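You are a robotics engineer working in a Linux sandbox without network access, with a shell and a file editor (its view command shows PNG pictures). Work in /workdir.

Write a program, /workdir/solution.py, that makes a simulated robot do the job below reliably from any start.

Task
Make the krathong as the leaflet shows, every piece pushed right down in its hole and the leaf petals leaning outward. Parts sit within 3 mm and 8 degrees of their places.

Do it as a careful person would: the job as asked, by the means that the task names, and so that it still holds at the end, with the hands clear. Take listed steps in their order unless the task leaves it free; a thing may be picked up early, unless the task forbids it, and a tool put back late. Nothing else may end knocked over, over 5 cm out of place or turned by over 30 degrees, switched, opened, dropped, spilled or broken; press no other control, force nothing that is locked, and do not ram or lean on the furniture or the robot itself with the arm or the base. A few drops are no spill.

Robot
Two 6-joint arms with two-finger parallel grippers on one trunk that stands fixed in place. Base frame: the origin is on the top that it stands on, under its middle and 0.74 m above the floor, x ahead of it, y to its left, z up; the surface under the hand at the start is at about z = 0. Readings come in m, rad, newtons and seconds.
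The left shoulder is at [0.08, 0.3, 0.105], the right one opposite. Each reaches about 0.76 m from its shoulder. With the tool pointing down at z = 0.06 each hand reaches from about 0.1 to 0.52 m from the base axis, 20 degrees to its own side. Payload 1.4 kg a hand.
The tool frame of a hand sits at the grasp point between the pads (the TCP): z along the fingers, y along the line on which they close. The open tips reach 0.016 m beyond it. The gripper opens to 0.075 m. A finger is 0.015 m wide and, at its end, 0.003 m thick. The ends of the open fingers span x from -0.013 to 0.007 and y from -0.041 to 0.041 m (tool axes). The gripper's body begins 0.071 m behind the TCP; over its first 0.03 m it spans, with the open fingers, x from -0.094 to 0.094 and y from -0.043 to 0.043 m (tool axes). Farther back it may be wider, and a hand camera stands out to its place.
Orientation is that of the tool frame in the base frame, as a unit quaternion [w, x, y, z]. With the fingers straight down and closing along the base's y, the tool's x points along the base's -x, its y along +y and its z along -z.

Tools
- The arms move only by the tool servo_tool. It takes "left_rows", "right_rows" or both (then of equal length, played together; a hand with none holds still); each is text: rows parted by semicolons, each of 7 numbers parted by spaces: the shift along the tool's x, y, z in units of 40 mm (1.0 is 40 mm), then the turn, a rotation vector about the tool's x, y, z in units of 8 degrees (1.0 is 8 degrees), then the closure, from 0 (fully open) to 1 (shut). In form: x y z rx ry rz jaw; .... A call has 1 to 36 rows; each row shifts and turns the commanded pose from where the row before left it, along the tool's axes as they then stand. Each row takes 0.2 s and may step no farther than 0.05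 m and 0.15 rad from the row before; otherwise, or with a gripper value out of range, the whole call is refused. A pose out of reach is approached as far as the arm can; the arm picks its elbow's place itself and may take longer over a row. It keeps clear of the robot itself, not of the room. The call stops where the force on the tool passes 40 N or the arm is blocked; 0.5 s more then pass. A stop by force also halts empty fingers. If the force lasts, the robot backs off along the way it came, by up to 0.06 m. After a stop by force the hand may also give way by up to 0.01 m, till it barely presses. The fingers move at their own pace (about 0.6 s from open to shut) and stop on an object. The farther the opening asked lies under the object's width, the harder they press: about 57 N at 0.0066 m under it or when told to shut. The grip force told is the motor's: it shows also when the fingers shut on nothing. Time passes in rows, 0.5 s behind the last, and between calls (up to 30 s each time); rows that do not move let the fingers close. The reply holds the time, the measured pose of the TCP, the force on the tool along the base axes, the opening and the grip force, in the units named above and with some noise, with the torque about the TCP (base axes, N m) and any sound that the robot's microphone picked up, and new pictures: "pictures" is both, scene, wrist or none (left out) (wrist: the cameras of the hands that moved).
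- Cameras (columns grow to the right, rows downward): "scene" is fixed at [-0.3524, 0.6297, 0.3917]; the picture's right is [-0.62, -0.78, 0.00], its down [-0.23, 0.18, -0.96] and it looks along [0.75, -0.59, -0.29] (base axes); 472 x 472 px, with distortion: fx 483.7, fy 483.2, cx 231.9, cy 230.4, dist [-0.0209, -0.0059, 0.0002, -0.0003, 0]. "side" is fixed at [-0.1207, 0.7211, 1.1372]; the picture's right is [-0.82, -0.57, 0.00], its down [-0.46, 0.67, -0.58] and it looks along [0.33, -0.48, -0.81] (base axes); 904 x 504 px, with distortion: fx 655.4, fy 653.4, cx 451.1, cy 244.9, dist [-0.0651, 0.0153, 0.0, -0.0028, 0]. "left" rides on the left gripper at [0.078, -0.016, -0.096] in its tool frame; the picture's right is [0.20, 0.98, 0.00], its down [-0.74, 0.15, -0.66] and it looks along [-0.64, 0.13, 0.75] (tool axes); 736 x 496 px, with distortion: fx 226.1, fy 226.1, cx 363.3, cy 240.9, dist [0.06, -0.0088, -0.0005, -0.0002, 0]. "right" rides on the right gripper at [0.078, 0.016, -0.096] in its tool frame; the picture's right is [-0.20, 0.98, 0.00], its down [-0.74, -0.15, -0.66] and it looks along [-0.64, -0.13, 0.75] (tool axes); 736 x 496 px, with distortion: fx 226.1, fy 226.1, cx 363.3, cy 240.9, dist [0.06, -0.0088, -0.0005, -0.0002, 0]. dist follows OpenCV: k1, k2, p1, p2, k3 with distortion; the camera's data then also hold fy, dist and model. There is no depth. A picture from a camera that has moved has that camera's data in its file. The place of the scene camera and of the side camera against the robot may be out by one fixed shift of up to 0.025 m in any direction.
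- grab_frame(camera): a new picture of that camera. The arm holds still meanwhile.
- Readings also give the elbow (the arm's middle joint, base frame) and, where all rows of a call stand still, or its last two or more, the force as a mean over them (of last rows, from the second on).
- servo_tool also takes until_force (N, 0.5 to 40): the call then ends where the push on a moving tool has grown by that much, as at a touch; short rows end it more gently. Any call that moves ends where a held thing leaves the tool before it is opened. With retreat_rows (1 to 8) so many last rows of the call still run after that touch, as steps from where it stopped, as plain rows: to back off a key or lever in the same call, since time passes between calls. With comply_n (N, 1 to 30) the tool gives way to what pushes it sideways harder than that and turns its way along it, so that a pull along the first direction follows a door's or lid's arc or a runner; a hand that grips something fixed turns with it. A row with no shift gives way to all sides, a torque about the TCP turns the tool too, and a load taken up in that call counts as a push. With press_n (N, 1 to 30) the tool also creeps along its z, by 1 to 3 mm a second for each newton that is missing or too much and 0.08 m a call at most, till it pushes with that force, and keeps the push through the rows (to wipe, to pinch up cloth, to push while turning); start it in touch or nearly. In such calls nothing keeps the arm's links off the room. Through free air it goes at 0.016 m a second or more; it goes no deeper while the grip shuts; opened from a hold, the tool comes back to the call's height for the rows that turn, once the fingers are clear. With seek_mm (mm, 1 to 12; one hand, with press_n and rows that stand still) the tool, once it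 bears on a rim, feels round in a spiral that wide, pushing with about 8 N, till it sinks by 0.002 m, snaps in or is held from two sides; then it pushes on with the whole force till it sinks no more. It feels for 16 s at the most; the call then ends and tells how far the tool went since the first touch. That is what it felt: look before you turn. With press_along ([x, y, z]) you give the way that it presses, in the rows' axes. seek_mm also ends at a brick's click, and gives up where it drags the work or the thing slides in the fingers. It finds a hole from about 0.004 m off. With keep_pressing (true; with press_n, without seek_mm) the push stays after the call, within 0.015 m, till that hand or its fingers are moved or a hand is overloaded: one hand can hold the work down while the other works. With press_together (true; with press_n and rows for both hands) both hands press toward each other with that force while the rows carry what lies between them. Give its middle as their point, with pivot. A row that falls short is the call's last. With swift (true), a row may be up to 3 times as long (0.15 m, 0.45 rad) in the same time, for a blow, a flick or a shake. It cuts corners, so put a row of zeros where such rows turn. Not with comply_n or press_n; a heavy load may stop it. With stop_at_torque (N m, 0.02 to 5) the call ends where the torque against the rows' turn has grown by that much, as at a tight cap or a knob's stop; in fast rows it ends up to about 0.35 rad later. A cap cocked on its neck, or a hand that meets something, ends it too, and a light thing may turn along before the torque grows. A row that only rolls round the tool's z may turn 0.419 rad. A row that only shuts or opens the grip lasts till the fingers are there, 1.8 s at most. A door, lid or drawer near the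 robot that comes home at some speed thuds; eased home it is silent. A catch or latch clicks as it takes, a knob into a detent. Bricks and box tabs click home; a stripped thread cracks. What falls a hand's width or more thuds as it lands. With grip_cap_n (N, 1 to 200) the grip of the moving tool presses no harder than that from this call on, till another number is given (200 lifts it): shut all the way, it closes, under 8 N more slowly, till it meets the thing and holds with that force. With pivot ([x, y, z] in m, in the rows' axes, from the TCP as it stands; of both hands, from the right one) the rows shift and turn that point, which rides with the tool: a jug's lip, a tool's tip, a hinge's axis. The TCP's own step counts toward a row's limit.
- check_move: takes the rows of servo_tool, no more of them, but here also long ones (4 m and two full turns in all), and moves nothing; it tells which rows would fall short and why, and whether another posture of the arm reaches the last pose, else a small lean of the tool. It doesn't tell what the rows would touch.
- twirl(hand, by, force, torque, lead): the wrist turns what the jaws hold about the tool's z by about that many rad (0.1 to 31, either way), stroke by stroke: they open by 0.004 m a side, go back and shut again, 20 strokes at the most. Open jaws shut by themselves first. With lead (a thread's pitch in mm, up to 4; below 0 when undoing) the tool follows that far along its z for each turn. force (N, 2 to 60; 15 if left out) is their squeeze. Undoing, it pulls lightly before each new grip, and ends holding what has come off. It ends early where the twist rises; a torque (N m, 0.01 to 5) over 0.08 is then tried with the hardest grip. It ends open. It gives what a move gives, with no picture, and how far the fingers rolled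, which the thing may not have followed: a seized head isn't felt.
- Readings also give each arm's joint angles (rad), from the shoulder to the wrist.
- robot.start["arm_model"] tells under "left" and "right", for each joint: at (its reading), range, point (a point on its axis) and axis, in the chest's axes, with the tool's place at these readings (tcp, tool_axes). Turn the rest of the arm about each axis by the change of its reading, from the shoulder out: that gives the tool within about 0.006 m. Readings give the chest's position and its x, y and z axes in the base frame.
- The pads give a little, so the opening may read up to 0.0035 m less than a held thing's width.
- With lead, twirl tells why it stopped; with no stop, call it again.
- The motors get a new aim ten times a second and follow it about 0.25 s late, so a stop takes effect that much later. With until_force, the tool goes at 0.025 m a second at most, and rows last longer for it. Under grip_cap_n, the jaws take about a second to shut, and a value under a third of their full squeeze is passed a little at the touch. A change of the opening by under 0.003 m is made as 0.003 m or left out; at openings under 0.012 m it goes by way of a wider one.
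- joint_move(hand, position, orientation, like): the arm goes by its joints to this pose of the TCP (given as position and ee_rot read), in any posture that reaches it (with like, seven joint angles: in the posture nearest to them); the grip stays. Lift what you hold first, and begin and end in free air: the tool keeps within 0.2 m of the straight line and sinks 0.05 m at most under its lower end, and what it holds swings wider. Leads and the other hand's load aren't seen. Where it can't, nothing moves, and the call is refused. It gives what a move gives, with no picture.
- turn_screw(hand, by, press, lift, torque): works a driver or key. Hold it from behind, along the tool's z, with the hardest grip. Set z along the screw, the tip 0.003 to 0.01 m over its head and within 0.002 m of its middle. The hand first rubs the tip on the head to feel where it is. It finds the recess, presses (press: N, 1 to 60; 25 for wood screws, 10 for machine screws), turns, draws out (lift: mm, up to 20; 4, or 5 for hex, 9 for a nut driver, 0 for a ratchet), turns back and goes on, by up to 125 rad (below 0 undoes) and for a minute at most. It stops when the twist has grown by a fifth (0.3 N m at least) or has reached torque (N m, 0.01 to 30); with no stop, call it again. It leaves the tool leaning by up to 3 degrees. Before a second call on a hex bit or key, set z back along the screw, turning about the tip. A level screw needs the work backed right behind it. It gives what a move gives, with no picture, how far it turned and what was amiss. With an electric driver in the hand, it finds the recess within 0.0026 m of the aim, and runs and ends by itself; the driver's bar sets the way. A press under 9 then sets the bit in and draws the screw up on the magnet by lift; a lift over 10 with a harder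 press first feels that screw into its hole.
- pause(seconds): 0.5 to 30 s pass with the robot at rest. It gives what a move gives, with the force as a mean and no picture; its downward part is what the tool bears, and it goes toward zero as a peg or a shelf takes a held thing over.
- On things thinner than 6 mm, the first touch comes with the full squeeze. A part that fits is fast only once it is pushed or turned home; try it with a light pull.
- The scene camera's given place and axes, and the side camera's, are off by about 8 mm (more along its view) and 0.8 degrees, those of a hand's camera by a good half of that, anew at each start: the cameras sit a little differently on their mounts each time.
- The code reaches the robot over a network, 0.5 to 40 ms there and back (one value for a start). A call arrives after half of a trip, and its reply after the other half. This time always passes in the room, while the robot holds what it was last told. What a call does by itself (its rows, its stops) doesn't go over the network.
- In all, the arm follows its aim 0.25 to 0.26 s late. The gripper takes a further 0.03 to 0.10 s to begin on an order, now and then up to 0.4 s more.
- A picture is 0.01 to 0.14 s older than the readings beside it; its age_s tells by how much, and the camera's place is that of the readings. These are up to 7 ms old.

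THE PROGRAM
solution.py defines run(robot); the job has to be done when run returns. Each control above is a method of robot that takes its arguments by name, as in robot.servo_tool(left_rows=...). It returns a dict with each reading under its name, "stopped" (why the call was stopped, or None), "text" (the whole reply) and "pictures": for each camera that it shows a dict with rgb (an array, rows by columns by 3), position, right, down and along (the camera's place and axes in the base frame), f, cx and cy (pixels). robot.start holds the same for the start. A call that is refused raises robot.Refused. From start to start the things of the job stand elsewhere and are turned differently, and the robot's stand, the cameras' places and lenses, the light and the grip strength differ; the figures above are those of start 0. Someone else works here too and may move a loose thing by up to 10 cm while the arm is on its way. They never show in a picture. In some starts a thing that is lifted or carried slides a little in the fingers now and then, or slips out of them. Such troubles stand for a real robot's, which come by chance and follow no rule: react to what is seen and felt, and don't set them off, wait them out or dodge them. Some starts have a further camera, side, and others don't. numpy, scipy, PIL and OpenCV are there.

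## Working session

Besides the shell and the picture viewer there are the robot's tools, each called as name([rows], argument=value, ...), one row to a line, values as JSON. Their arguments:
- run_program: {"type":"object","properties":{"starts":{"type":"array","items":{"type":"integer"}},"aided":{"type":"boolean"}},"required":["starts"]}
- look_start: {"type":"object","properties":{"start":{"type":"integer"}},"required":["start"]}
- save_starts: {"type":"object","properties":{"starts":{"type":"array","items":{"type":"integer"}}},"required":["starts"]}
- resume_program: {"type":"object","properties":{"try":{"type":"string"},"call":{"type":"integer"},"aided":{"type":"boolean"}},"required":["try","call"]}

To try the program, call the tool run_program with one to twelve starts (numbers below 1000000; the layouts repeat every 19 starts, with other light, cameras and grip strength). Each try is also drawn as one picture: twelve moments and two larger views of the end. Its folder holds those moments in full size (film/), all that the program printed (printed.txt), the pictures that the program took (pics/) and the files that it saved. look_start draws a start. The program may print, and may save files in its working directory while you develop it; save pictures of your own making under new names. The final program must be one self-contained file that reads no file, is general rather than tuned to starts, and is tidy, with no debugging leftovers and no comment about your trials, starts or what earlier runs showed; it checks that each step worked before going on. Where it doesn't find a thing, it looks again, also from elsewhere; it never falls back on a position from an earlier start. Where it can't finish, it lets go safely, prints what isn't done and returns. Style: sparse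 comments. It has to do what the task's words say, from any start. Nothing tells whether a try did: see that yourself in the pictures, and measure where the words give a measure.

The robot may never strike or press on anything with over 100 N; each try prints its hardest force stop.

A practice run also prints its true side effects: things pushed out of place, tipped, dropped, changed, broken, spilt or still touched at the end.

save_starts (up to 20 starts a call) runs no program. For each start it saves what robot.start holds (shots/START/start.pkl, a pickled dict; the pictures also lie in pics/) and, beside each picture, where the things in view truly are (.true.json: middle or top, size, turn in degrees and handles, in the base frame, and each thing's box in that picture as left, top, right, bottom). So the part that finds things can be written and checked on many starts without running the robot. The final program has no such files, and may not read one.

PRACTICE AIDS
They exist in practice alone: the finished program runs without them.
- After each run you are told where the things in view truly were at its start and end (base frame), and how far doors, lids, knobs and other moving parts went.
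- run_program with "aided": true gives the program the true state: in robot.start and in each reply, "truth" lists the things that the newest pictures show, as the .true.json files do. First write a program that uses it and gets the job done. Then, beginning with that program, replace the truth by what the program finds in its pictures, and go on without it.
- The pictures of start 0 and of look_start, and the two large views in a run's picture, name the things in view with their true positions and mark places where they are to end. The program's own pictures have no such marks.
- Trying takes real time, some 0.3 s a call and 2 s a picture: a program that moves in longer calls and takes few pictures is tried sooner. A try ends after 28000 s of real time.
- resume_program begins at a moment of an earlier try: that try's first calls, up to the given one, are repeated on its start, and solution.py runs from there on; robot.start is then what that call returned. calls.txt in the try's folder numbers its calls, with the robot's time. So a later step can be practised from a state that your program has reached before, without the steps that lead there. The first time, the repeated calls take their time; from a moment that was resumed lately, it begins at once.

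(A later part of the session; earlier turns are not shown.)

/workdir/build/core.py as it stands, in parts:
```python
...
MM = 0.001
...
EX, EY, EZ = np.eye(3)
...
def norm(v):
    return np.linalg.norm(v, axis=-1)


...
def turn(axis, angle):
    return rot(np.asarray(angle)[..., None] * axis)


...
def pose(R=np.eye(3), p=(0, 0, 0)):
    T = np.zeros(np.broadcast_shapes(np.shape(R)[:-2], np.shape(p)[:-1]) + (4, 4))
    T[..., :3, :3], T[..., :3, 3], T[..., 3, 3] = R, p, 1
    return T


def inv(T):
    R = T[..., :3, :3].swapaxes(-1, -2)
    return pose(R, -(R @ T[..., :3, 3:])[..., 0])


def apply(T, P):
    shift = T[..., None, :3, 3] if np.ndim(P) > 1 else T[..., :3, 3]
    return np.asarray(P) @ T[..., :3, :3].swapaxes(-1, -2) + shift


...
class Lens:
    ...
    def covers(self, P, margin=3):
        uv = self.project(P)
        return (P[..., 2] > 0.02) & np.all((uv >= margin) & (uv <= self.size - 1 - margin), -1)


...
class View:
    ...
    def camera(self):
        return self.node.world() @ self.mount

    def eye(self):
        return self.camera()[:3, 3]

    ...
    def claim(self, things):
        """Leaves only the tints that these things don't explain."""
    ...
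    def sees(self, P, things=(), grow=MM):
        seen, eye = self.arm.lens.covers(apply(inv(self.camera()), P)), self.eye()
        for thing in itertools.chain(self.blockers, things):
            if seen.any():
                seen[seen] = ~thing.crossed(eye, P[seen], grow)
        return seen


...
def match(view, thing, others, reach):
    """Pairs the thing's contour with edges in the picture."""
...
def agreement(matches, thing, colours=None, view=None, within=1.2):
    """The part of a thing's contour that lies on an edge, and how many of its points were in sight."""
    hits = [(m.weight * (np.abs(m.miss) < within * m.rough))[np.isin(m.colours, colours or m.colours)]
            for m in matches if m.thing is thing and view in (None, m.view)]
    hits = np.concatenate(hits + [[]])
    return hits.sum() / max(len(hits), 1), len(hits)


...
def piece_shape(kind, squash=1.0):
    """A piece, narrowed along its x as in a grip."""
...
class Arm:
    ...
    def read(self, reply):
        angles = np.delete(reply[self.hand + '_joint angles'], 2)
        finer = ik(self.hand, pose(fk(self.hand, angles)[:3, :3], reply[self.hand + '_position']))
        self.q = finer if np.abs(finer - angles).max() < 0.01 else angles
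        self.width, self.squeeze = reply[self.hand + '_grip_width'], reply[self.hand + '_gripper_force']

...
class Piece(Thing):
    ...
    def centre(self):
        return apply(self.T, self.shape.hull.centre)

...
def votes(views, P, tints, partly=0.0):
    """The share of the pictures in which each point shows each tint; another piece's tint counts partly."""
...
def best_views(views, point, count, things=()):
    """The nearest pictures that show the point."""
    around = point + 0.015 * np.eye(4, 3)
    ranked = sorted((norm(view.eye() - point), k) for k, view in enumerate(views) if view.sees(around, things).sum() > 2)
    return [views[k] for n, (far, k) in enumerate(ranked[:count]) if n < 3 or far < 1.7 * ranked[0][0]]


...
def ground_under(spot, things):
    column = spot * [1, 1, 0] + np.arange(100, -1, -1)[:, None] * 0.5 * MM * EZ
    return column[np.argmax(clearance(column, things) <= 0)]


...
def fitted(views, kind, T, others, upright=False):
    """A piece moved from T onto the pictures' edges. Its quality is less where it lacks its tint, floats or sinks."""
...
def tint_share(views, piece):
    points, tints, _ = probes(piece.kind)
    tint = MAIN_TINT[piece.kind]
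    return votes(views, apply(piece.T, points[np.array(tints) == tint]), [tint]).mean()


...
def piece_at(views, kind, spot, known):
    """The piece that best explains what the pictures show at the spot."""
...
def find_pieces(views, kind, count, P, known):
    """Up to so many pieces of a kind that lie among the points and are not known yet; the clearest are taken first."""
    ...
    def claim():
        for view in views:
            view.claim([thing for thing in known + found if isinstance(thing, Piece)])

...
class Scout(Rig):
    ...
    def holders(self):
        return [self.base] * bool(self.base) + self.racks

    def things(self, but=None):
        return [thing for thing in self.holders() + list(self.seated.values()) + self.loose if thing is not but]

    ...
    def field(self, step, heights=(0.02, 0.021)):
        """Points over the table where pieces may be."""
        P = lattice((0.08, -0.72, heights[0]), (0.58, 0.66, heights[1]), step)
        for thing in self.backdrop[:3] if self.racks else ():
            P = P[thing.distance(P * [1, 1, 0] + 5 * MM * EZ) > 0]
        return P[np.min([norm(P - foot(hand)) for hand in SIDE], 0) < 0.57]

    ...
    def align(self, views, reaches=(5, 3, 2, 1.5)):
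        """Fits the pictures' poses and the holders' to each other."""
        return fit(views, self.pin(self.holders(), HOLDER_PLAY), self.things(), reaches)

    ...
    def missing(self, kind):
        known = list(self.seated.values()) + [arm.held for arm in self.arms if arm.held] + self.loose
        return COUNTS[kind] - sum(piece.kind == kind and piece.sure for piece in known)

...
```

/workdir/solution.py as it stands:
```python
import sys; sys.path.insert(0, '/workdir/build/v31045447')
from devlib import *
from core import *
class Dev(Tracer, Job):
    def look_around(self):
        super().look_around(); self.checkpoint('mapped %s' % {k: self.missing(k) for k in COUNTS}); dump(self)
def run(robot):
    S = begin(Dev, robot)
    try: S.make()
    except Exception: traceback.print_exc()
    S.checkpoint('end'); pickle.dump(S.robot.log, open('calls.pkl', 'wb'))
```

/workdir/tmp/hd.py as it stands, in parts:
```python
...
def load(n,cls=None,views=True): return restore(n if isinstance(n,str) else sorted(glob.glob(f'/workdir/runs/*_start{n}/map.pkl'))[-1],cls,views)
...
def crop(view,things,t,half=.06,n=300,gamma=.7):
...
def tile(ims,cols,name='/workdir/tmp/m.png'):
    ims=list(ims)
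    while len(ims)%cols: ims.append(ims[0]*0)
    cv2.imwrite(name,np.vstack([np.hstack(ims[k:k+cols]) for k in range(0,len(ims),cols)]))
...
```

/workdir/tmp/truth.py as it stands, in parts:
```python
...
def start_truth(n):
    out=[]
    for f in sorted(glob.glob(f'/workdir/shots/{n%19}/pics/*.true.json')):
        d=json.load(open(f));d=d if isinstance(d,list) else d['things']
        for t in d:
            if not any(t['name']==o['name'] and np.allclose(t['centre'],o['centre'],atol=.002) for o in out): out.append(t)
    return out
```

```bash
cd /workdir && cat prog/e_see.py && sed -n 1,40p prog/a_kin.py && cat tmp/dg.py tmp/fz.py
```

```text
# ---------------------------------------------------------------- finding the base, and the arms' own errors

def level_grid(centre, half, step):
    ticks = np.arange(-half, half, step)
    return centre + ticks[:, None, None] * EX + ticks[:, None] * EY


def dark_spots(view, centre, half, step=0.6 * MM):
    """Places and areas of the dark spots that have a pale, even rim."""
    grid = level_grid(centre, half, step)
    grey = view.colour(view.pixel(grid))[..., :2].mean(-1)
    ground = cv2.morphologyEx(cv2.GaussianBlur(grey, (0, 0), 1.6), cv2.MORPH_CLOSE, np.ones((27, 27)))
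    labels = ndimage.label(grey < 0.68 * ground)[0]
    spots = []
    for k, (rows, columns) in enumerate(ndimage.find_objects(labels), 1):
        around = np.s_[max(rows.start - 6, 0):rows.stop + 6, max(columns.start - 6, 0):columns.stop + 6]
        spot = np.uint8(labels[around] == k)
        area = spot.sum() * step ** 2
        if 4e-6 < area < 260e-6:
            rim = cv2.dilate(spot, np.ones((9, 9))) > cv2.dilate(spot, np.ones((5, 5)))
            rim = grey[around][rim]
            if len(rim) and np.percentile(rim, 5) > max(0.65 * np.median(rim), 25):
                spots.append([*grid[around][spot > 0].mean(0), area])
    return np.array(spots).reshape(-1, 4)


def locate_base(view, guess, half):
    """The base's pose as this picture alone shows it, turned like the guess; None if it isn't in sight."""
    holes = np.array([T[:3, 3] for _, T in HOLES])
    areas = np.array([ConvexHull(MOUTHS[kind][:, :2]).volume for kind, _ in HOLES])
    spots = dark_spots(view, guess[:3, 3], half)
    turns = turn(EZ, heading(guess[:, 0]) + DEG * np.arange(-60, 60, 2))
    best = 6.0, None, None
    for centre in spots[spots[:, 3] > 50e-6, :3]:
        near = spots[norm(spots[:, :3] - centre) < 0.12]
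        for scale in np.arange(0.8, 1.3, 0.03) if len(near) > 8 else ():
            miss = norm(centre + scale * (holes @ turns.swapaxes(1, 2))[:, :, None] - near[:, :3])
            miss += np.abs(np.log(near[:, 3] / scale ** 2 / areas[:, None])) > 0.9
            score = np.exp(-(miss.min(2) / (5 * MM)) ** 2).sum(1)
            k = np.argmax(score)
            if score[k] > best[0]:
                best = score[k], pose(turns[k], centre), (near[miss[k].argmin(1), :3], miss[k].min(1) < 8 * MM)
    if best[1] is None:
        return None
    T, (found, paired) = best[1:]
    uv = view.pixel(found[paired])
    x = optimize.least_squares(lambda x: (view.pixel(apply(T @ twist(x), holes[paired])) - uv).ravel(), np.zeros(6),
                               loss='soft_l1', f_scale=0.5, x_scale=np.repeat([0.01, 0.05], 3)).x
    return T @ twist(x)


def locate_rack(views, side):
    """The rack on this side: the pale oblong of its board first, then its edges and holes."""
    step = 4 * MM
    grid = level_grid([0.33, 0.3 * SIDE[side], BOARD[2]], 0.38, step)
    P, votes, count = grid.reshape(-1, 3), 0, 0
    for view in views:
        red, green, blue = view.colour(view.pixel(P)).T + 1
        seen = view.sees(P) & (green < 1.04 * red) & (norm(P - view.eye()) < 0.55)
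        votes, count = votes + seen * np.tanh((green / red - 0.82) / 0.04), count + seen
    pale = np.float32(votes / (count + 1)).reshape(grid.shape[:2])
    pale[grid[..., 1] * SIDE[side] < -0.02] = 0
    best = -np.inf, None
    for R in turn(EZ, DEG * np.arange(-20, 21, 2)):
        beyond = (np.abs(level_grid(0, 0.24, step) @ R)[..., :2] - BOARD[:2]).max(-1)
        score = cv2.filter2D(pale, -1, np.where(beyond < 0, 0.3 + (beyond > -0.02), -1.0 * (beyond < 0.02)))
        if score.max() > best[0]:
            best = score.max(), pose(R, P[score.argmax()] * [1, 1, 0])
    rack = Holder(rack_shape(side), rack_holes(side), best[1], ((0.01, 0.01, 0.001), (0.001, 0.001, 0.05)))
    matches = fit(views, [rack], reaches=(7, 4, 3, 2), fixed=[view.node for view in views])
    return rack if agreement(matches, rack, within=2)[0] > 0.2 else None


def sighting(view, landmark, T, others=()):
    """The landmark's pose in the camera's frame, fitted from T on, with its covariance; None if it fits badly."""
    thing = Thing(landmark.shape, T, (8 * MM, 3 * DEG))
    share, count = agreement(fit([view], [thing], others, (5, 3, 2, 1.5), [view.node]), thing)
    if share < 0.55 or count < 50:
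        return None
    return SimpleNamespace(view=view, landmark=landmark, T=inv(view.camera()) @ thing.T, cover=thing.node.cover)


def adjoint(T):
    R = T[:3, :3]
    return np.block([[R, np.cross(T[:3, 3], R.T).T], [np.zeros((3, 3)), R]])


def calibrate(arms, sightings):
    """Finds the arms' errors, and the places of the landmarks on the table, that explain the sightings."""
    landmarks = list({s.landmark: None for s in sightings})
    play = np.diag(np.repeat([0.6 * MM, 0.15 * DEG], 3) ** 2)
    whiten = []
    for s in sightings:
        A = adjoint(inv(s.view.mount @ s.T))
        whiten.append(np.linalg.inv(np.linalg.cholesky(s.cover + A @ play @ A.T)))
    whiten, seen = np.array(whiten), np.array([s.T for s in sightings])
    q, which = np.array([s.view.q for s in sightings]), [landmarks.index(s.landmark) for s in sightings]
    starts = np.array([landmark.T for landmark in landmarks])
    n = len(arms) * len(ERROR_SPREAD)

    def unpack(x):
        moves = x[n:].reshape(-1, 3)
        return (x[:n].reshape(len(arms), -1) * ERROR_SPREAD,
                starts @ pose(turn(EZ, 0.1 * moves[:, 2]), 0.02 * moves * [1, 1, 0]))

    def misses(x):
        errors, places = unpack(x)
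        cameras = np.zeros(seen.shape)
        for arm, error in zip(arms, errors):
            own = np.array([s.view.arm is arm for s in sightings])
            cameras[own] = arm.tool(q, error)[own] @ arm.mount(error)
        miss = (whiten @ untwist(inv(cameras @ seen) @ places[which])[..., None])[..., 0]
        return np.r_[(miss / (1 + (miss ** 2).sum(1, keepdims=True) / 20) ** 0.25).ravel(), x[:n], 0.2 * x[n:]]

    start = np.r_[np.ravel([arm.error / ERROR_SPREAD for arm in arms]), np.zeros(3 * len(landmarks))]
    errors, places = unpack(optimize.least_squares(misses, start, max_nfev=12).x)
    for arm, error in zip(arms, errors):
        arm.error = error
    for landmark, T in zip(landmarks, places):
        landmark.node = Node(T)


def meet(eye_a, ray_a, eye_b, ray_b):
    """Where two rays pass nearest to each other, and by what angle they miss."""
    d, c = eye_b - eye_a, (ray_a * ray_b).sum(-1)
    u, v = (ray_a * d).sum(-1), (ray_b * d).sum(-1)
    s, t = (u - c * v) / (1 - c * c + 1e-9), (c * u - v) / (1 - c * c + 1e-9)
    a, b = eye_a + s[:, None] * ray_a, eye_b + t[:, None] * ray_b
    return (a + b) / 2, np.where((s > 0.05) & (t > 0.05) & (c < 0.99), norm(a - b) / np.abs(s + t), 1)


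def feature_points(views):
    """Places of the details ahead that two pictures have in common."""
    sift, found, points = cv2.SIFT_create(2500, contrastThreshold=0.012), [], [np.zeros((0, 3))]
    for view in views:
        keys, codes = sift.detectAndCompute(cv2.cvtColor(view.rgb, cv2.COLOR_RGB2GRAY), None)
        rays = view.ray([key.pt for key in keys])
        k = view.sees(view.eye() + 0.3 * rays) & (rays[:, 0] > 0.1)
        if k.any():
            found.append((view.eye(), rays[k], unit(np.sqrt(codes[k])).astype(np.float32)))
    for (eye_a, rays_a, codes_a), (eye_b, rays_b, codes_b) in itertools.combinations(found, 2):
        alike = codes_a @ codes_b.T
        a = np.flatnonzero(alike.argmax(0)[alike.argmax(1)] == np.arange(len(alike)))
        b = alike.argmax(1)[a]
        P, miss = meet(eye_a, rays_a[a], eye_b, rays_b[b])
        points.append(P[(miss < 0.004) & (alike[a, b] > 0.88)])
    return np.vstack(points)


def locate_leaflet(views):
    """The leaflet and the room behind it: a steep plane full of details that faces the robot."""
    P = feature_points(views)
    P = P[(np.abs(P - [0.6, 0, 0.2]) < [0.22, 0.6, 0.17]).all(1)]
    if len(P) < 60:
        return None
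    a, b, c = P[RNG.integers(len(P), size=(3, 4000))]
    normals = unit(np.cross(b - a, c - a))
    normals *= -np.sign(normals[:, :1])
    counts = [(np.abs((P - p) @ n) < 5 * MM).sum() * (n[0] < -0.6 and 0 < n[2] < 0.7) for p, n in zip(a, normals)]
    k = np.argmax(counts)
    P = P[np.abs((P - a[k]) @ normals[k]) < 6 * MM]
    if counts[k] < 50:
        return None
    normal = np.linalg.svd(P - P.mean(0), full_matrices=False)[2][2]
    T = pose(frame(normal * -np.sign(normal[0]), EZ), P.mean(0))
    P = apply(inv(T), P)
    P = P[cKDTree(P).query(P, 8)[0][:, -1] < 0.04]
    low, high = P[:, 1].min() - 0.03, P[:, 1].max() + 0.03
    ground = -T[2, 3] / T[2, 0]
    return Thing(Shape([Solid(box((ground, low, -0.2), (ground + 0.34, high, 3 * MM)))]), T)
"""Makes the krathong: finds the pieces with the hand cameras and sets them into the base in the leaflet's order."""
import contextlib
import functools
import itertools
import time
from collections import Counter
from types import SimpleNamespace

import cv2
import numpy as np
from scipy import ndimage, optimize
from scipy.spatial import ConvexHull, cKDTree
from scipy.spatial.distance import cdist
from scipy.spatial.transform import Rotation

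MM = 0.001
DEG = np.pi / 180
EX, EY, EZ = np.eye(3)
SIDE = {'left': 1.0, 'right': -1.0}
RNG = np.random.default_rng(0)


class Setback(Exception):
    """A step did not work; the job looks again and goes on."""


# ---------------------------------------------------------------- poses, one or many at a time

def norm(v):
    return np.linalg.norm(v, axis=-1)


def unit(v):
    v = np.asarray(v, float)
    return v / (norm(v)[..., None] + 1e-12)


def rot(v):
    v = np.asarray(v, float)
    if v.ndim == 1:
"""Digest of a run's log: dg.py RUN [from to]"""
import sys,re
a,b=(int(sys.argv[2]),int(sys.argv[3])) if len(sys.argv)>2 else (0,1e9);line='';recent=[]
for s in open('/workdir/runs/%s/log.txt'%sys.argv[1]):
    m=re.match(r'(\d+) +(.*)',s)
    if not m: continue
    n,t=int(m[1]),m[2]
    if not a<=n<=b or t.startswith('fix'): continue
    t=re.sub(r' \(\d+ s\)','',t);t=re.sub(r' +',' ',t)
    for x,y in (('marigold','mar'),('amaranth','ama'),('petal','pet'),('incense','inc'),('candle','can'),(' by left',' L'),(' by right',' R'),('== ',''),('SETBACK ',''),('work_on ',''),('carry_on ',''),(' tilt ',' t'),(' lean ',' l'),(' risk ',' r'),(' cost ',' c'),('closed ','cl '),('True ',''),("'",''),('++ SEATED','++')): t=t.replace(x,y)
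    if t.startswith('closer'): t='closer '+t[t.index(') [')+2:]
    if t.startswith('cl '): t='cl '+t[7:]
    if t.startswith('mapped'): t=re.sub(r'np.int64|[()]','',t)
    key=re.sub(r'[-\d.]','',t)
    if key in recent[-2:] and key in recent[-4:-2] and not t.startswith(('pick','cl','++')): recent.append(key);line+='.';continue
    recent.append(key)
    if t.startswith('pick') or t.startswith('look again'): print(line);line=''
    line+=' |%d %s'%(n,t[:110])
print(line)
"""fz.py cols RUN:a-b ..."""
import sys,glob,cv2,numpy as np,os
cols=int(sys.argv[1]);ims=[]
for s in sys.argv[2:]:
    run,rg=s.split(':');d=sorted(glob.glob('/workdir/runs/%s*'%run),key=len)[0];a,b=(list(map(int,rg.split('-')))*2)[:2]
    ims+=[cv2.imread(f) for f in sorted(glob.glob(d+'/fits/*.jpg')) if a<=int(os.path.basename(f)[:4])<=b]
while len(ims)%cols: ims.append(ims[0]*0)
cv2.imwrite('/workdir/tmp/m.png',np.vstack([np.hstack(ims[k:k+cols]) for k in range(0,len(ims),cols)]));print(len(ims))
```

```bash
cd /workdir && cat tmp/rp.py tmp/truth.py; for s in 0 1 3 5 9 10 14 16; do echo "s$s: $(grep -m1 mapped runs/036_start$s/log.txt | sed 's/np.int64//g')"; done; ls runs/*/map.pkl | tr '\n' ' '; df -h /workdir | tail -1
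```

```text
"""Replays the looks of a recorded try from one of its saved states."""
from hd import *
import os,re,json
class Tape:
    def __init__(s,run):
        s.dir=glob.glob('/workdir/runs/%s*'%run)[0];s.log=pickle.load(open(s.dir+'/calls.pkl','rb'))
        s.first=min(int(f[:4]) for f in os.listdir(s.dir+'/states')) if 'look_around' not in open(s.dir+'/solution.py').read() else 0
        pics=sorted((int(f.split('_')[0]),f) for f in os.listdir(s.dir+'/pics') if f.endswith('png') and not f.startswith('000'))
        grabs=[i for i,l in enumerate(s.log) if l[0]=='grab_frame'];s.pic=dict(zip(grabs[::-1],[f for _,f in pics][::-1]))
    def rgb(s,i): return cv2.imread(s.dir+'/pics/'+s.pic[i])[...,::-1].copy()
def resume(run,call,cls=None):
    T=Tape(run)
    class Rep(cls or Worker):
        def look(S,arm):
            i=S.queue[arm.hand];return View(arm,T.rgb(i),arm.blockers(3)+S.other(arm).blockers())
        def looks(S):
            """Yields the call number and the arms at each group of pictures."""
            S.queue={}
            for i in range(call-T.first,len(T.log)):
                name,k,r=T.log[i]
                if name=='grab_frame':
                    S.queue[k['camera']]=i
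                    if i+1==len(T.log) or T.log[i+1][0]!='grab_frame': yield i+1+T.first,[a for a in S.arms if a.hand in S.queue];S.queue={}
                else:
                    for a in S.arms:
                        q=a.q;a.read(r)
                        if np.abs(a.q-q).max()>.25: a.drift=np.eye(4)
    d=pickle.load(open(T.dir+'/states/%04d.pkl'%call,'rb'))
    class R: start=d['start'];Refused=Exception
    last=[l for l in T.log[:call-T.first] if l[0]!='grab_frame']
    R.start=dict(d['start'],**last[-1][2]) if last else d['start']
    S=begin(Rep,R,T.dir+'/states/%04d.pkl'%call);S.tape=T
    return S
import json,glob,numpy as np
def start_truth(n):
    out=[]
    for f in sorted(glob.glob(f'/workdir/shots/{n%19}/pics/*.true.json')):
        d=json.load(open(f));d=d if isinstance(d,list) else d['things']
        for t in d:
            if not any(t['name']==o['name'] and np.allclose(t['centre'],o['centre'],atol=.002) for o in out): out.append(t)
    return out
s0: 107 == mapped {'marigold': 0, 'amaranth': 0, 'petal': 2, 'candle': 0, 'incense': 0} (365 s)
s1: 89 == mapped {'marigold': 0, 'amaranth': 0, 'petal': 0, 'candle': 0, 'incense': 0} (324 s)
s3: 92 == mapped {'marigold': 0, 'amaranth': 0, 'petal': 1, 'candle': 0, 'incense': 0} (408 s)
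s5: 118 == mapped {'marigold': 1, 'amaranth': 0, 'petal': 0, 'candle': 0, 'incense': 0} (343 s)
s9: 77 == mapped {'marigold': 0, 'amaranth': 0, 'petal': 0, 'candle': 0, 'incense': 0} (239 s)
s10: 102 == mapped {'marigold': 0, 'amaranth': 0, 'petal': 0, 'candle': 0, 'incense': 0} (341 s)
s14: 81 == mapped {'marigold': 0, 'amaranth': 0, 'petal': 1, 'candle': 0, 'incense': 0} (349 s)
s16: 81 == mapped {'marigold': 1, 'amaranth': 0, 'petal': 0, 'candle': 0, 'incense': 0} (317 s)
runs/000_start0/map.pkl runs/000_start1/map.pkl runs/000_start10/map.pkl runs/000_start13/map.pkl runs/000_start14/map.pkl runs/000_start15/map.pkl runs/000_start2/map.pkl runs/000_start3/map.pkl runs/000_start5/map.pkl runs/000_start7/map.pkl runs/020_start16/map.pkl runs/020_start4/map.pkl runs/021_start11/map.pkl runs/021_start12/map.pkl runs/021_start17/map.pkl runs/021_start18/map.pkl runs/021_start6/map.pkl runs/021_start8/map.pkl runs/021_start9/map.pkl runs/026_start0/map.pkl runs/026_start1/map.pkl runs/026_start2/map.pkl runs/026_start5/map.pkl runs/035_start1/map.pkl runs/035_start12/map.pkl runs/035_start17/map.pkl runs/035_start2/map.pkl runs/035_start4/map.pkl runs/036_start0/map.pkl runs/036_start1/map.pkl runs/036_start10/map.pkl runs/036_start14/map.pkl runs/036_start16/map.pkl runs/036_start3/map.pkl runs/036_start5/map.pkl runs/036_start9/map.pkl /dev/vda        252G  9.6G   72G  12% /
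```

```bash
cd /workdir && python tmp/dg.py 036_start16 0 900 | cut -c1-900 | head -20; echo; python tmp/dg.py 036_start5 0 700 | cut -c1-900 | head -12
```

```text
 |81 mapped {mar: 1, ama: 0, pet: 0, can: 0, inc: 0}
 |81 pick mar [ 0.38 -0.54 0.03] t0 R l-16 r0.2 c0.5 |92 cl s30.6/8.4 p29.9/5.2 s29.9/5.4 |95 set mar in 1 R l-12 |113 ++ 1 mar
 |117 pick mar [ 0.15 -0.51 0.01] t58 R l41 r0.2 c1.9 |128 cl s30.1/5.6 p29.9/4.5 s29.9/5.1 |131 set mar in 2 R l40 |154 ++ 2 mar
 |158 look again |190 missing {mar: 1, ama: 0, pet: 0, can: 0, inc: 0} |190 !! no mar can be taken < work_on
 |190 look again |224 missing {mar: 1, ama: 0, pet: 0, can: 0, inc: 0} |224 !! no mar can be taken < work_on
 |224 look again |256 missing {mar: 1, ama: 0, pet: 0, can: 0, inc: 0} |256 !! no mar can be taken < work_on
 |256 look again |296 closer [(inc, 0.72, 0), (ama, 0.57, 1)] |296 missing {mar: 1, ama: 0, pet: 0, can: 0, inc: 0} |296 !! no mar can be taken < work_on
 |297 look again |330 missing {mar: 1, ama: 0, pet: 0, can: 0, inc: 0} |330 !! no mar can be taken < work_on
 |330 look again |372 closer [] |372 missing {mar: 1, ama: 0, pet: 0, can: 0, inc: 0} |372 !! no mar can be taken < work_on |372 call 358 right row 35 (row 35: the arm would meet the robots body; short by 0.006 m and 0.0 rad) [-0.93 -0.92 
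 |373 look again |405 missing {mar: 1, ama: 0, pet: 0, can: 0, inc: 0} |405 !! no mar can be taken < work_on
 |405 look again |437 missing {mar: 1, ama: 0, pet: 0, can: 0, inc: 0} |437 !! no mar can be taken < work_on
 |437 pick ama [ 0.47 -0.16 0.02] t1 R l-15 r0.3 c0.6 |452 cl s22.8/7.7 p20.7/3.6 s20.7/3.6 |455 set ama in 5 R l-16 |481 ++ 5 ama
 |485 pick ama [ 0.42 -0.44 0.03] t1 R l-31 r0.3 c1.0 |503 cl s23.7/1.0 p23.7/0.5 s23.7/0.1 s23.7/0.7 p23.7/1.1 s23.7/0.3 s23.7/0.6 p23.7/0.6 s23.7/0.8 |506 upright ama R l-25 swing -41 c1.7 at [0.41 0.18 0.08] |521 lean now 20 hold 7.1 |522 set ama in 4 R l20 |552 ++ 4 ama
 |556 pick ama [ 0.48 -0.55 0.03] t0 R l-41 r0.6 c1.5 |574 cl s24.2/0.3 p18.9/0.6 s22.3/0.8 s22.3/1.4 p22.3/1.2 s22.3/1.4 |577 set ama in 3 R l-30 |599 ++ 3 ama
 |603 pick pet [0.29 0.11 0.06] t0 R l10 r0.6 c3.0 |616 cl s42.1/2.5 p42.1/2.8 s42.1/3.1 |620 set pet in 12 R l3 |639 ++ 12 pet
 |643 pick pet [0.38 0.21 0.03] t50 L l31 r0.2 c3.7 |656 cl s40.7/6.9 p40.3/4.5 s40.3/4.3 |659 upright pet L l33 swing 49 c1.1 at [0.21 0.2 0.1 ] |673 lean now -10 hold 8.2 |674 set pet in 10 L l-10 |695 ++ 10 pet
 |699 pick pet [ 0.46 -0.01 0. ] t77 R l34 r1.0 c3.7 |712 cl s40.9/7.4 p40.3/4.1 s40.3/3.8 |715 upright pet R l33 swing 49 c1.2 at [0.37 0.02 0.11] |729 lean now -24 hold 4.4 |730 set pet in 14 R l-24 |751 ++ 14 pet
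 |755 pick pet [0.35 0.04 0.02] t79 L l-56 r1.2 c3.7 |766 cl s42.8/1.9 p42.8/2.2 s42.8/2.6 |769 set pet in 9 L l-59 |790 ++ 9 pet
 |794 pick pet [0.24 0.31 0.02] t54 L l-40 r0.6 c5.4 |806 cl s42.6/1.5 p42.6/2.0 s42.6/2.0 |809 set pet in 6 L l-41 |832 ++ 6 pet
 |836 pick pet [0.2 0.14 0. ] t79 R l39 r1.1 c4.1 |848 cl s41.2/8.5 p40.3/3.6 s40.3/3.9 |851 upright pet R l40 swing 64 c1.6 at [ 0.44 -0.04 0.14] |866 lean now -26 hold 6.9 |867 set pet in 13 R l-26 |887 ++ 13 pet

 |118 mapped {mar: 1, ama: 0, pet: 0, can: 0, inc: 0}
 |118 pick mar [ 0.34 -0.55 0.02] t0 R l-11 r0.2 c0.5 |140 cl s29.9/0.5 p26.2/14.5 s29.7/2.1 |142 call 140 right stopped in row 1 (right hand): the held thing left the tool; the commanded pose is now the [-0. |143 set mar in 1 R l-9 |182 ++ 1 mar
 |186 pick mar [ 0.17 -0.49 0.01] t64 R l-41 r0.5 c1.3 |196 cl s30.8/4.8 p30.6/4.3 s30.6/4.0 |199 set mar in 0 R l-33 |243 ++ 0 mar
 |247 look again |304 closer [] |304 missing {mar: 1, ama: 0, pet: 0, can: 0, inc: 0} |304 !! no mar can be taken < work_on
 |305 look again |361 closer [] |361 missing {mar: 1, ama: 0, pet: 0, can: 0, inc: 0} |361 !! no mar can be taken < work_on
 |362 look again |411 missing {mar: 0, ama: 0, pet: 0, can: 0, inc: 0}
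 |411 pick mar [ 0.14 -0.39 0.02] t178 R l-145 r0.8 c4.6 |423 cl s33.8/1.4 p31.5/16.9 s29.4/6.5 |425 call 423 right stopped in row 1 (right hand): the held thing left the tool; the commanded pose is now the [-1. |426 lay down mar R |426 !! no place to lay the mar down < lay_down |426 lay down mar R |451 closer [(mar, 0.65, 58)]
 |452 pick mar [ 0.44 -0.16 0.01] t58 R l-69 r0.4 c2.2 |462 cl s32.4/9.8 p31.3/2.9 s31.3/4.3 |465 upright mar R l-71 swing -47 c1.7 at [ 0.46 -0.11 0.15] |497 lean now -42 hold 7.3 |498 set mar in 2 R l-42 |544 ++ 2 mar
 |552 pick ama [ 0.31 -0.25 0.03] t1 R l-13 r0.1 c0.4 |563 cl s21.9/7.7 p20.9/3.9 s20.9/3.4 |566 set ama in 5 R l-10 |569 !! row 18 (row 18: the arm would meet the robots body; short by 0.008 m and 0.035 rad) < set_in locate watch p |569 call 569 left row 18 (row 18: the arm would meet the robots body; short by 0.008 m and 0.035 rad) [ 1.57 -0.28 |569 set ama in 4 R l-10 |610 ++ 4 ama
 |619 pick ama [ 0.41 -0.29 0.03] t0 R l-17 r0.3 c0.6 |644 cl s23.2/0.6 p23.2/0.7 s23.2/0.6 s23.2/1.2 p23.2/1.1 s23.2/0.3 s23.2/0.7 p23.2/1.3 s23.2/1.0 |647 set ama in 3 R l-14 |687 ++ 3 ama
 |696 pick ama [ 0.42 -0.41 0.03] t1 R l10 r0.4 c1.1
```

```bash
cd /workdir/tmp && cat > z1.py <<'E'
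from hd import *
import warnings;warnings.simplefilter('ignore')
print(start_truth(16)[0])
for n in range(19):
    T=start_truth(n)
    near=[(t['name'][:3],np.round(t['centre'],3).tolist()) for t in T if any(k in t['name'] for k in('mari','amar','petal')) and (t['centre'][0]<.17)]
    print(n,sum('mari' in t['name'] for t in T),sum('amar' in t['name'] for t in T),sum('petal' in t['name'] for t in T),near)
E
python z1.py
```

```text
{'name': 'krathong base', 'centre': [0.315, -0.129, 0.02], 'size': [0.183, 0.186, 0.04], 'yaw': -1.0, 'tilt': 0, 'foot_top_z': [0.0, 0.04]}
0 3 3 9 [('fol', [0.141, 0.356, 0.004])]
1 3 3 9 []
2 3 3 9 [('fol', [0.155, 0.261, 0.004])]
3 3 3 9 [('mar', [0.15, -0.437, 0.023]), ('fol', [0.131, 0.362, 0.004])]
4 3 3 9 [('mar', [0.158, -0.348, 0.023]), ('fol', [0.141, 0.351, 0.009])]
5 3 3 9 [('mar', [0.124, -0.399, 0.023]), ('mar', [0.151, -0.499, 0.014])]
6 3 3 9 []
7 3 3 9 []
8 3 3 9 []
9 3 3 9 []
10 3 3 9 []
11 3 3 9 [('mar', [0.152, -0.399, 0.023]), ('fol', [0.134, 0.244, 0.004])]
12 3 3 9 []
13 3 3 9 []
14 3 3 9 [('mar', [0.123, -0.267, 0.014]), ('fol', [0.134, 0.417, 0.004])]
15 3 3 9 [('mar', [0.154, -0.436, 0.023]), ('fol', [0.162, 0.202, 0.011]), ('fol', [0.158, 0.123, 0.011])]
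16 3 3 9 [('mar', [0.114, -0.439, 0.023]), ('mar', [0.135, -0.507, 0.014])]
17 3 3 9 [('mar', [0.138, -0.241, 0.023]), ('mar', [0.154, -0.333, 0.023])]
18 3 3 9 [('fol', [0.141, 0.309, 0.004]), ('fol', [0.155, 0.242, 0.013]), ('fol', [0.151, 0.082, 0.006])]
```

```bash
cd /workdir/tmp && cat > z1.py <<'E'
from hd import *
import warnings;warnings.simplefilter('ignore')
for n in range(19):
    T=start_truth(n)
    print(n,[(t['name'][:3],t.get('tilt'),t['centre'][2]) for t in T if any(k in t['name'] for k in('mari','amar')) and (t.get('tilt',0)>20)])
S=load('/workdir/runs/036_start16/map.pkl')
print([t for t in start_truth(16) if 'mari' in t['name']])
print([(p.kind,p.centre.round(3),round(p.quality,2)) for p in S.loose if p.kind=='marigold'])
c=np.array([.124,-.439,.02])
V=[v for v in S.views+S.later if v.arm.lens.covers(apply(inv(v.camera()),c[None]))[0]]
V.sort(key=lambda v:norm(v.eye()-c))
print([(v.arm.hand[0],round(norm(v.eye()-c),2),bool(v.sees(c[None])[0])) for v in V])
tile([crop(v,[],c,.09,220) for v in V[:10]],5)
E
python z1.py
```

```text
0 []
1 []
2 [('mar', 90, 0.019)]
3 [('mar', 60, 0.023), ('mar', 90, 0.028)]
4 []
5 [('mar', 180, 0.023), ('mar', 60, 0.014)]
6 []
7 []
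8 [('mar', 90, 0.027), ('glo', 70, 0.01)]
9 []
10 []
11 [('glo', 90, 0.022)]
12 [('mar', 90, 0.027), ('glo', 70, 0.01)]
13 []
14 [('mar', 60, 0.014), ('glo', 74, 0.019)]
15 [('glo', 90, 0.012)]
16 [('mar', 180, 0.023), ('mar', 60, 0.014)]
17 [('glo', 70, 0.01)]
18 []
[{'name': 'marigold flower', 'centre': [0.365, -0.536, 0.032], 'size': [0.037, 0.037, 0.045], 'yaw': -15.0, 'tilt': 0, 'foot_top_z': [0.009, 0.054]}, {'name': 'marigold flower', 'centre': [0.114, -0.439, 0.023], 'size': [0.037, 0.037, 0.045], 'yaw': -45.0, 'tilt': 180, 'foot_top_z': [0.0, 0.045]}, {'name': 'marigold flower', 'centre': [0.135, -0.507, 0.014], 'size': [0.037, 0.037, 0.045], 'yaw': -164.0, 'tilt': 60, 'foot_top_z': [-0.02, 0.047]}]
[('marigold', array([ 0.38, -0.54,  0.03]), np.float64(0.92)), ('marigold', array([ 0.15, -0.51,  0.01]), np.float64(0.7))]
[('r', np.float64(0.24), True), ('r', np.float64(0.28), True), ('r', np.float64(0.28), True), ('r', np.float64(0.36), True), ('r', np.float64(0.41), True), ('r', np.float64(0.42), True), ('r', np.float64(0.51), True), ('l', np.float64(0.56), False), ('l', np.float64(0.64), False), ('l', np.float64(0.7), False), ('l', np.float64(0.89), True)]
```

View /workdir/tmp/m.png

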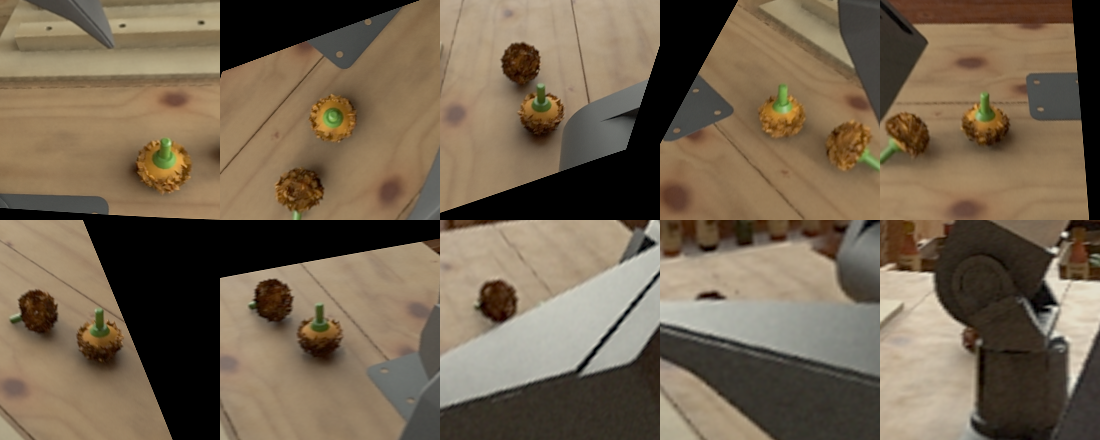

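```bash
cd /workdir/tmp && cat > z2.py <<'E'
from hd import *
import core,warnings;warnings.simplefilter('ignore')
for run,c in (('036_start16',[.124,-.439,.02]),('036_start5',[.134,-.399,.02])):
    S=load('/workdir/runs/%s/map.pkl'%run);c=np.array(c);views=S.views
    S.align(views)
    P=S.field((5*MM,5*MM,6*MM),(4*MM,.07));P=P[norm(P-c)<.045]
    for v in views: v.claim([t for t in S.things() if isinstance(t,Piece)])
    sh=votes(views,P,['orange'])[:,0];print(run,len(P),sh.max(),(sh>.3).sum(),P[sh.argmax()])
    spot=(P*(sh**4)[:,None]).sum(0)/(sh**4).sum()
    V=best_views(views,spot+5*MM*EZ,9,S.holders());ims=[]
    for R in (np.eye(3),turn(EX,np.pi)):
        g=ground_under(spot,S.holders())
        p=fitted(V,'marigold',pose(R,g-(piece_shape('marigold').points@R[2]).min()*EZ),S.things(),True)
        m=[x for x in (match(v,p,S.things(),1.5) for v in V) if x]
        print(len(V),p.centre.round(3),p.quality,tint_share(V,p),[agreement(m,p,[k]) for k in ('green','orange')])
    if run.endswith('16'): out=[]
    out+=[crop(v,[p],p.centre,.045,220) for v in (V*5)[:5]]
tile(out,5)
E
python z2.py
```

```text
036_start16 2030 0.7657539941593886 242 [ 0.14 -0.45  0.02]
6 [ 0.14 -0.44  0.02] 0.04680253331217579 0.20646936956644216 [(np.float64(0.32320027574355714), 92), (np.float64(0.2226627667363485), 308)]
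6 [ 0.13 -0.44  0.02] 0.6881556049582261 0.592714272182753 [(np.float64(0.7154696132596685), 362), (np.float64(0.702794610823989), 288)]
036_start5 2030 0.892021916182233 271 [ 0.15 -0.38  0.02]
4 [ 0.14 -0.4   0.02] 0.273206136034935 0.31736557401249366 [(np.float64(0.27404840807251674), 44), (np.float64(0.4184795092837219), 205)]
4 [ 0.14 -0.39  0.02] 0.9235828572923908 0.5052937546668006 [(np.float64(0.9541666666666667), 240), (np.float64(0.960511025705317), 182)]
```

```bash
cd /workdir/tmp && cat > z3.py <<'E'
from hd import *
import core,warnings;warnings.simplefilter('ignore')
pa=core.piece_at
def spy(views,kind,spot,known):
    t=time.time();p=pa(views,kind,spot,known);print('   at',kind[:3],spot.round(3),p and (p.centre.round(3),round(p.quality,2),int(np.degrees(np.arccos(p.T[2,2])))),'%.1fs'%(time.time()-t));return p
core.piece_at=spy
for a in sys.argv[1:]:
    run,kind=a.split(':')
    S=load('/workdir/runs/%s/map.pkl'%run);views=S.views;S.align(views)
    n=int(run.split('start')[1]);key={'marigold':'mari','amaranth':'amar','petal':'petal'}[kind]
    have=[p.centre for p in S.loose if p.kind==kind and p.sure]
    TT=np.array([t['centre'] for t in start_truth(n) if key in t['name']]);D=cdist(TT,have);off=np.median([have[k]-t for k,t,d in zip(D.argmin(1),TT,D.min(1)) if d<.03],0)
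    print(run,'unmatched',[(t+off).round(3) for t,d in zip(TT,cdist(TT+off,have).min(1)) if d>.015],'doubtful',[(p.centre.round(3),round(p.quality,2)) for p in S.loose if not p.sure])
    S.loose=[p for p in S.loose if p.sure]
    find_pieces(views,kind,S.missing(kind),S.field((5*MM,5*MM,6*MM),(4*MM,.07)),S.things())
E
python z3.py 036_start16:marigold 036_start5:marigold 036_start0:petal 036_start3:petal 036_start14:petal
```

```text
036_start16 unmatched [array([ 0.13, -0.44,  0.02])] doubtful []
   at mar [ 0.4  -0.71  0.05] (array([ 0.4 , -0.71,  0.02]), np.float64(0.14), 179) 0.6s
   at mar [ 0.37 -0.71  0.03] (array([ 0.36, -0.71,  0.02]), np.float64(0.17), 0) 0.6s
   at mar [ 0.25 -0.71  0.05] (array([ 0.24, -0.71,  0.02]), np.float64(0.2), 0) 0.6s
   at mar [ 0.4  -0.71  0.02] (array([ 0.39, -0.72,  0.02]), np.float64(0.17), 0) 0.6s
   at mar [ 0.4  -0.71  0.05] (array([ 0.4 , -0.71,  0.02]), np.float64(0.14), 179) 0.6s
   at mar [ 0.37 -0.71  0.03] (array([ 0.36, -0.71,  0.02]), np.float64(0.17), 0) 0.6s
   at mar [ 0.25 -0.71  0.05] (array([ 0.24, -0.71,  0.02]), np.float64(0.2), 0) 0.7s
   at mar [ 0.4  -0.71  0.02] (array([ 0.39, -0.72,  0.02]), np.float64(0.17), 0) 0.6s
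036_start5 unmatched [array([ 0.14, -0.39,  0.02])] doubtful []
   at mar [ 0.38 -0.71  0.02] (array([ 0.37, -0.71,  0.02]), np.float64(0.27), 179) 0.5s
   at mar [ 0.35 -0.7   0.05] (array([ 0.35, -0.7 ,  0.02]), np.float64(0.26), 0) 0.5s
   at mar [ 0.39 -0.7   0.05] (array([ 0.38, -0.7 ,  0.02]), np.float64(0.24), 0) 0.5s
   at mar [ 0.41 -0.71  0.02] (array([ 0.41, -0.71,  0.02]), np.float64(0.25), 179) 0.5s
   at mar [ 0.38 -0.71  0.02] (array([ 0.37, -0.71,  0.02]), np.float64(0.27), 179) 0.5s
   at mar [ 0.35 -0.7   0.05] (array([ 0.37, -0.71,  0.02]), np.float64(0.26), 105) 0.5s
   at mar [ 0.39 -0.7   0.05] (array([ 0.38, -0.7 ,  0.02]), np.float64(0.24), 0) 0.5s
   at mar [ 0.41 -0.71  0.02] (array([ 0.41, -0.71,  0.02]), np.float64(0.25), 179) 0.5s
036_start0 unmatched [array([0.33, 0.15, 0.02]), array([0.37, 0.18, 0.02])] doubtful []
   at pet [0.32 0.14 0.03] (array([0.34, 0.16, 0.03]), np.float64(0.14), 107) 1.7s
   at pet [0.38 0.17 0.02] (array([0.35, 0.17, 0.02]), np.float64(0.23), 95) 1.6s
   at pet [0.34 0.16 0.03] (array([0.35, 0.15, 0.03]), np.float64(0.18), 125) 1.6s
   at pet [0.34 0.14 0.02] (array([0.34, 0.17, 0.02]), np.float64(0.17), 93) 1.6s
   at pet [0.37 0.2  0.02] (array([0.36, 0.16, 0.02]), np.float64(0.23), 62) 1.7s
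   at pet [0.33 0.15 0.06] (array([0.33, 0.15, 0.02]), np.float64(0.86), 49) 0.7s
   at pet [0.38 0.17 0.02] (array([0.37, 0.18, 0.02]), np.float64(0.47), 107) 1.7s
036_start3 unmatched [array([0.3 , 0.05, 0.01])] doubtful []
   at pet [0.29 0.07 0.02] (array([0.3 , 0.06, 0.03]), np.float64(0.22), 63) 1.6s
   at pet [0.28 0.04 0.03] (array([0.29, 0.06, 0.03]), np.float64(0.24), 63) 1.6s
   at pet [0.32 0.06 0.01] (array([0.3 , 0.05, 0.01]), np.float64(0.44), 63) 1.6s
   at pet [0.31 0.09 0.01] (array([0.3 , 0.06, 0.04]), np.float64(0.19), 65) 1.6s
   at pet [0.29 0.07 0.02] (array([0.3 , 0.06, 0.04]), np.float64(0.18), 63) 1.5s
   at pet [0.28 0.04 0.03] (array([0.3 , 0.06, 0.03]), np.float64(0.19), 68) 1.6s
   at pet [0.32 0.06 0.01] (array([0.3 , 0.06, 0.03]), np.float64(0.2), 65) 1.6s
   at pet [0.31 0.09 0.01] (array([0.3 , 0.06, 0.03]), np.float64(0.19), 64) 1.7s
036_start14 unmatched [array([0.4 , 0.46, 0.03])] doubtful []
   at pet [0.4  0.46 0.03] (array([0.38, 0.46, 0.05]), np.float64(0.16), 28) 1.1s
   at pet [0.14 0.41 0.01] (array([0.13, 0.4 , 0.04]), np.float64(0.13), 20) 1.0s
   at pet [0.38 0.46 0.03] (array([0.39, 0.46, 0.06]), np.float64(0.17), 48) 1.1s
   at pet [0.2  0.52 0.02] (array([0.21, 0.54, 0.03]), np.float64(0.12), 73) 1.2s
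   at pet [0.4  0.46 0.03] (array([0.39, 0.46, 0.06]), np.float64(0.19), 48) 1.2s
   at pet [0.14 0.41 0.01] (array([0.13, 0.41, 0.04]), np.float64(0.12), 12) 1.0s
   at pet [0.38 0.46 0.03] (array([0.39, 0.47, 0.05]), np.float64(0.17), 27) 1.1s
   at pet [0.2  0.52 0.02] (array([0.19, 0.51, 0.03]), np.float64(0.12), 49) 1.2s
```

```bash
cd /workdir/tmp && cat > z4.py <<'E'
from hd import *
import core,warnings;warnings.simplefilter('ignore')
out=[]
for run,c in (('036_start14',[.4,.46,.02]),('036_start14',[.14,.41,.01]),('036_start3',[.3,.05,.01]),('036_start0',[.35,.165,.02])):
    S=load('/workdir/runs/%s/map.pkl'%run);c=np.array(c);views=S.views+S.later
    S.align(views)
    V=best_views(views,c,9,S.holders());print(run,len(S.views),len(S.later),[round(float(norm(v.eye()-c)),2) for v in V],[(p.centre.round(3),round(p.quality,2)) for p in S.loose if norm(p.centre-c)<.07])
    out+=[crop(v,[p for p in S.loose if norm(p.centre-c)<.12],c,.07,220) for v in (V*5)[:5]]
    print([r.T[:2,3].round(3) for r in S.racks])
tile(out,5)
E
python z4.py
```

```text
036_start14 30 0 [0.29, 0.33, 0.39, 0.46, 0.47] []
[array([0.34, 0.39]), array([ 0.34, -0.21])]
036_start14 30 0 [0.26, 0.3, 0.31, 0.35, 0.35, 0.42] [(array([0.12, 0.41, 0.  ]), np.float64(0.84))]
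[array([0.34, 0.39]), array([ 0.34, -0.21])]
036_start3 30 4 [0.16, 0.17, 0.18, 0.18] []
[array([0.32, 0.24]), array([ 0.31, -0.36])]
036_start0 30 0 [0.31, 0.34, 0.34, 0.35, 0.37, 0.4, 0.41, 0.41, 0.43] []
[array([0.33, 0.29]), array([ 0.34, -0.31])]
```

View /workdir/tmp/m.png

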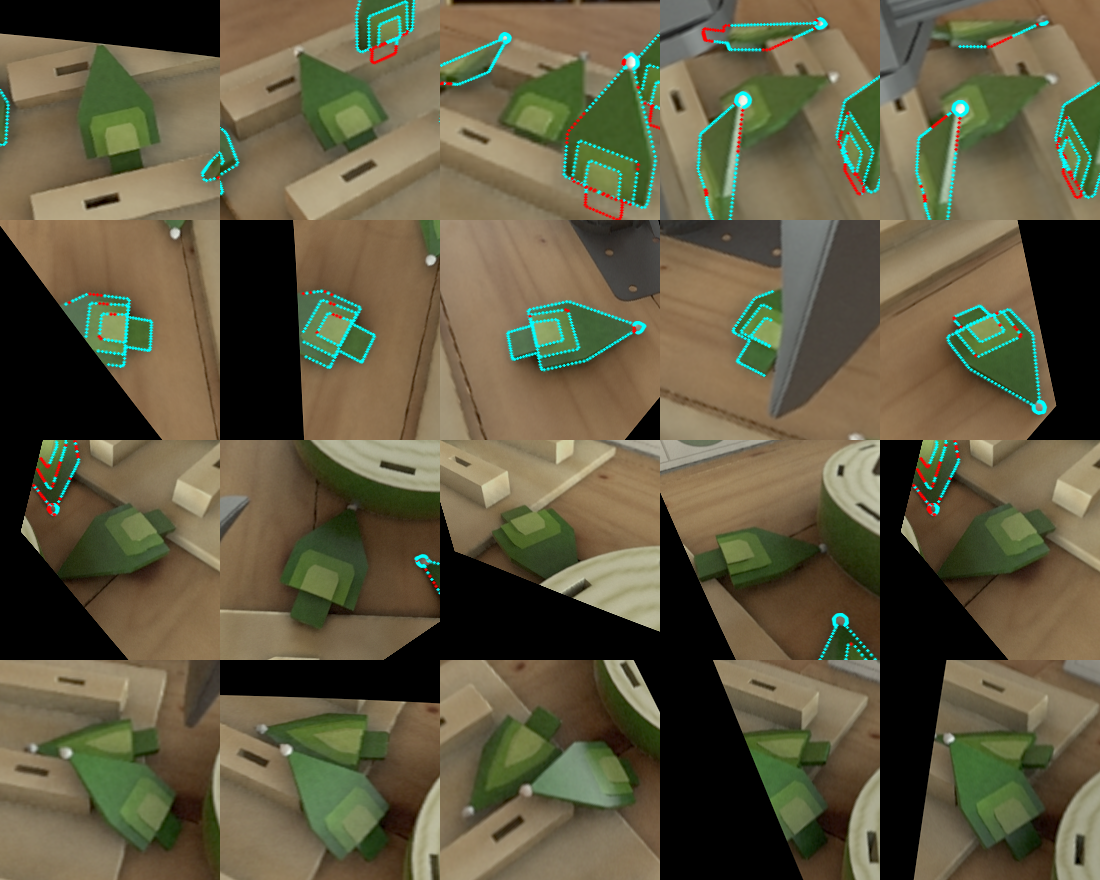

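```bash
cd /workdir/tmp && cat > z5.py <<'E'
"""Bench of likely_poses for petals: makes cases (views cropped to what is needed are kept in memory), then tests variants."""
from hd import *
import core,warnings;warnings.simplefilter('ignore')
def cases(runs):
    for run in runs:
        S=load('/workdir/runs/%s/map.pkl'%run);views=S.views;S.align(views)
        n=int(run.split('start')[1]);S.loose=[p for p in S.loose if p.sure]
        TT=np.array([t['centre'] for t in start_truth(n) if 'petal' in t['name']]);have=[p for p in S.loose if p.kind=='petal']
        D=cdist(TT,[p.centre for p in have]);off=np.median([have[k].centre-t for k,t,d in zip(D.argmin(1),TT,D.min(1)) if d<.03],0)
        PP=S.field((5*MM,5*MM,6*MM),(4*MM,.07))
        for t in TT+off:
            p=min(have,key=lambda p:norm(p.centre-t));p=p if norm(p.centre-t)<.02 else None
            if p and p.T[2,2]>.95: continue
            known=S.things(p) if p else S.things()
            for v in views: v.claim([k for k in known if isinstance(k,Piece)])
            P=PP[norm((PP-t)[:,:2])<.035];sh=votes(views,P,['green'])[:,0];P,sh=P[sh>.25],sh[sh>.25]
            if not len(P): print('no votes',run,t);continue
            spot=P[np.argmax([(sh[k]**4).sum() for k in cKDTree(P).query_ball_point(P,13*MM)])]
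            yield run,t,p,views,spot,known
if __name__=='__main__':
    exec(open(sys.argv[1]).read(),core.__dict__)
    ok=n=0;t0=time.time();bad=[]
    for run,t,p,views,spot,known in cases(sys.argv[2:]):
        q=core.piece_at(views,'petal',spot,known);good=bool(q and q.sure and norm(q.centre-t)<.02);ok+=good;n+=1
        if not good: bad.append('%s%s%.2f%s'%(run[-4:],t.round(2),q.quality if q else 0,'' if p else '*'))
    print(sys.argv[1],ok,n,'%.0fs'%(time.time()-t0),*bad)
E
echo "" > v0.py
export OMP_NUM_THREADS=1 OPENBLAS_NUM_THREADS=1
A="036_start0 036_start1 036_start3 036_start14 035_start17 021_start18"; B="036_start5 036_start9 036_start10 036_start16 035_start2 035_start12 021_start11"
python z5.py v0.py $A & python z5.py v0.py $B; wait
```

```text
v0.py 39 41 55s art9[0.39 0.04 0.02]0.39 rt12[0.51 0.29 0.01]0.42
v0.py 36 43 57s art0[0.33 0.15 0.02]0.15* art0[0.37 0.18 0.02]0.26* art3[0.3  0.05 0.01]0.26* art3[0.44 0.23 0.02]0.19 rt14[0.4  0.46 0.03]0.19* rt17[0.43 0.33 0.01]0.31 rt18[0.36 0.11 0.02]0.19
```

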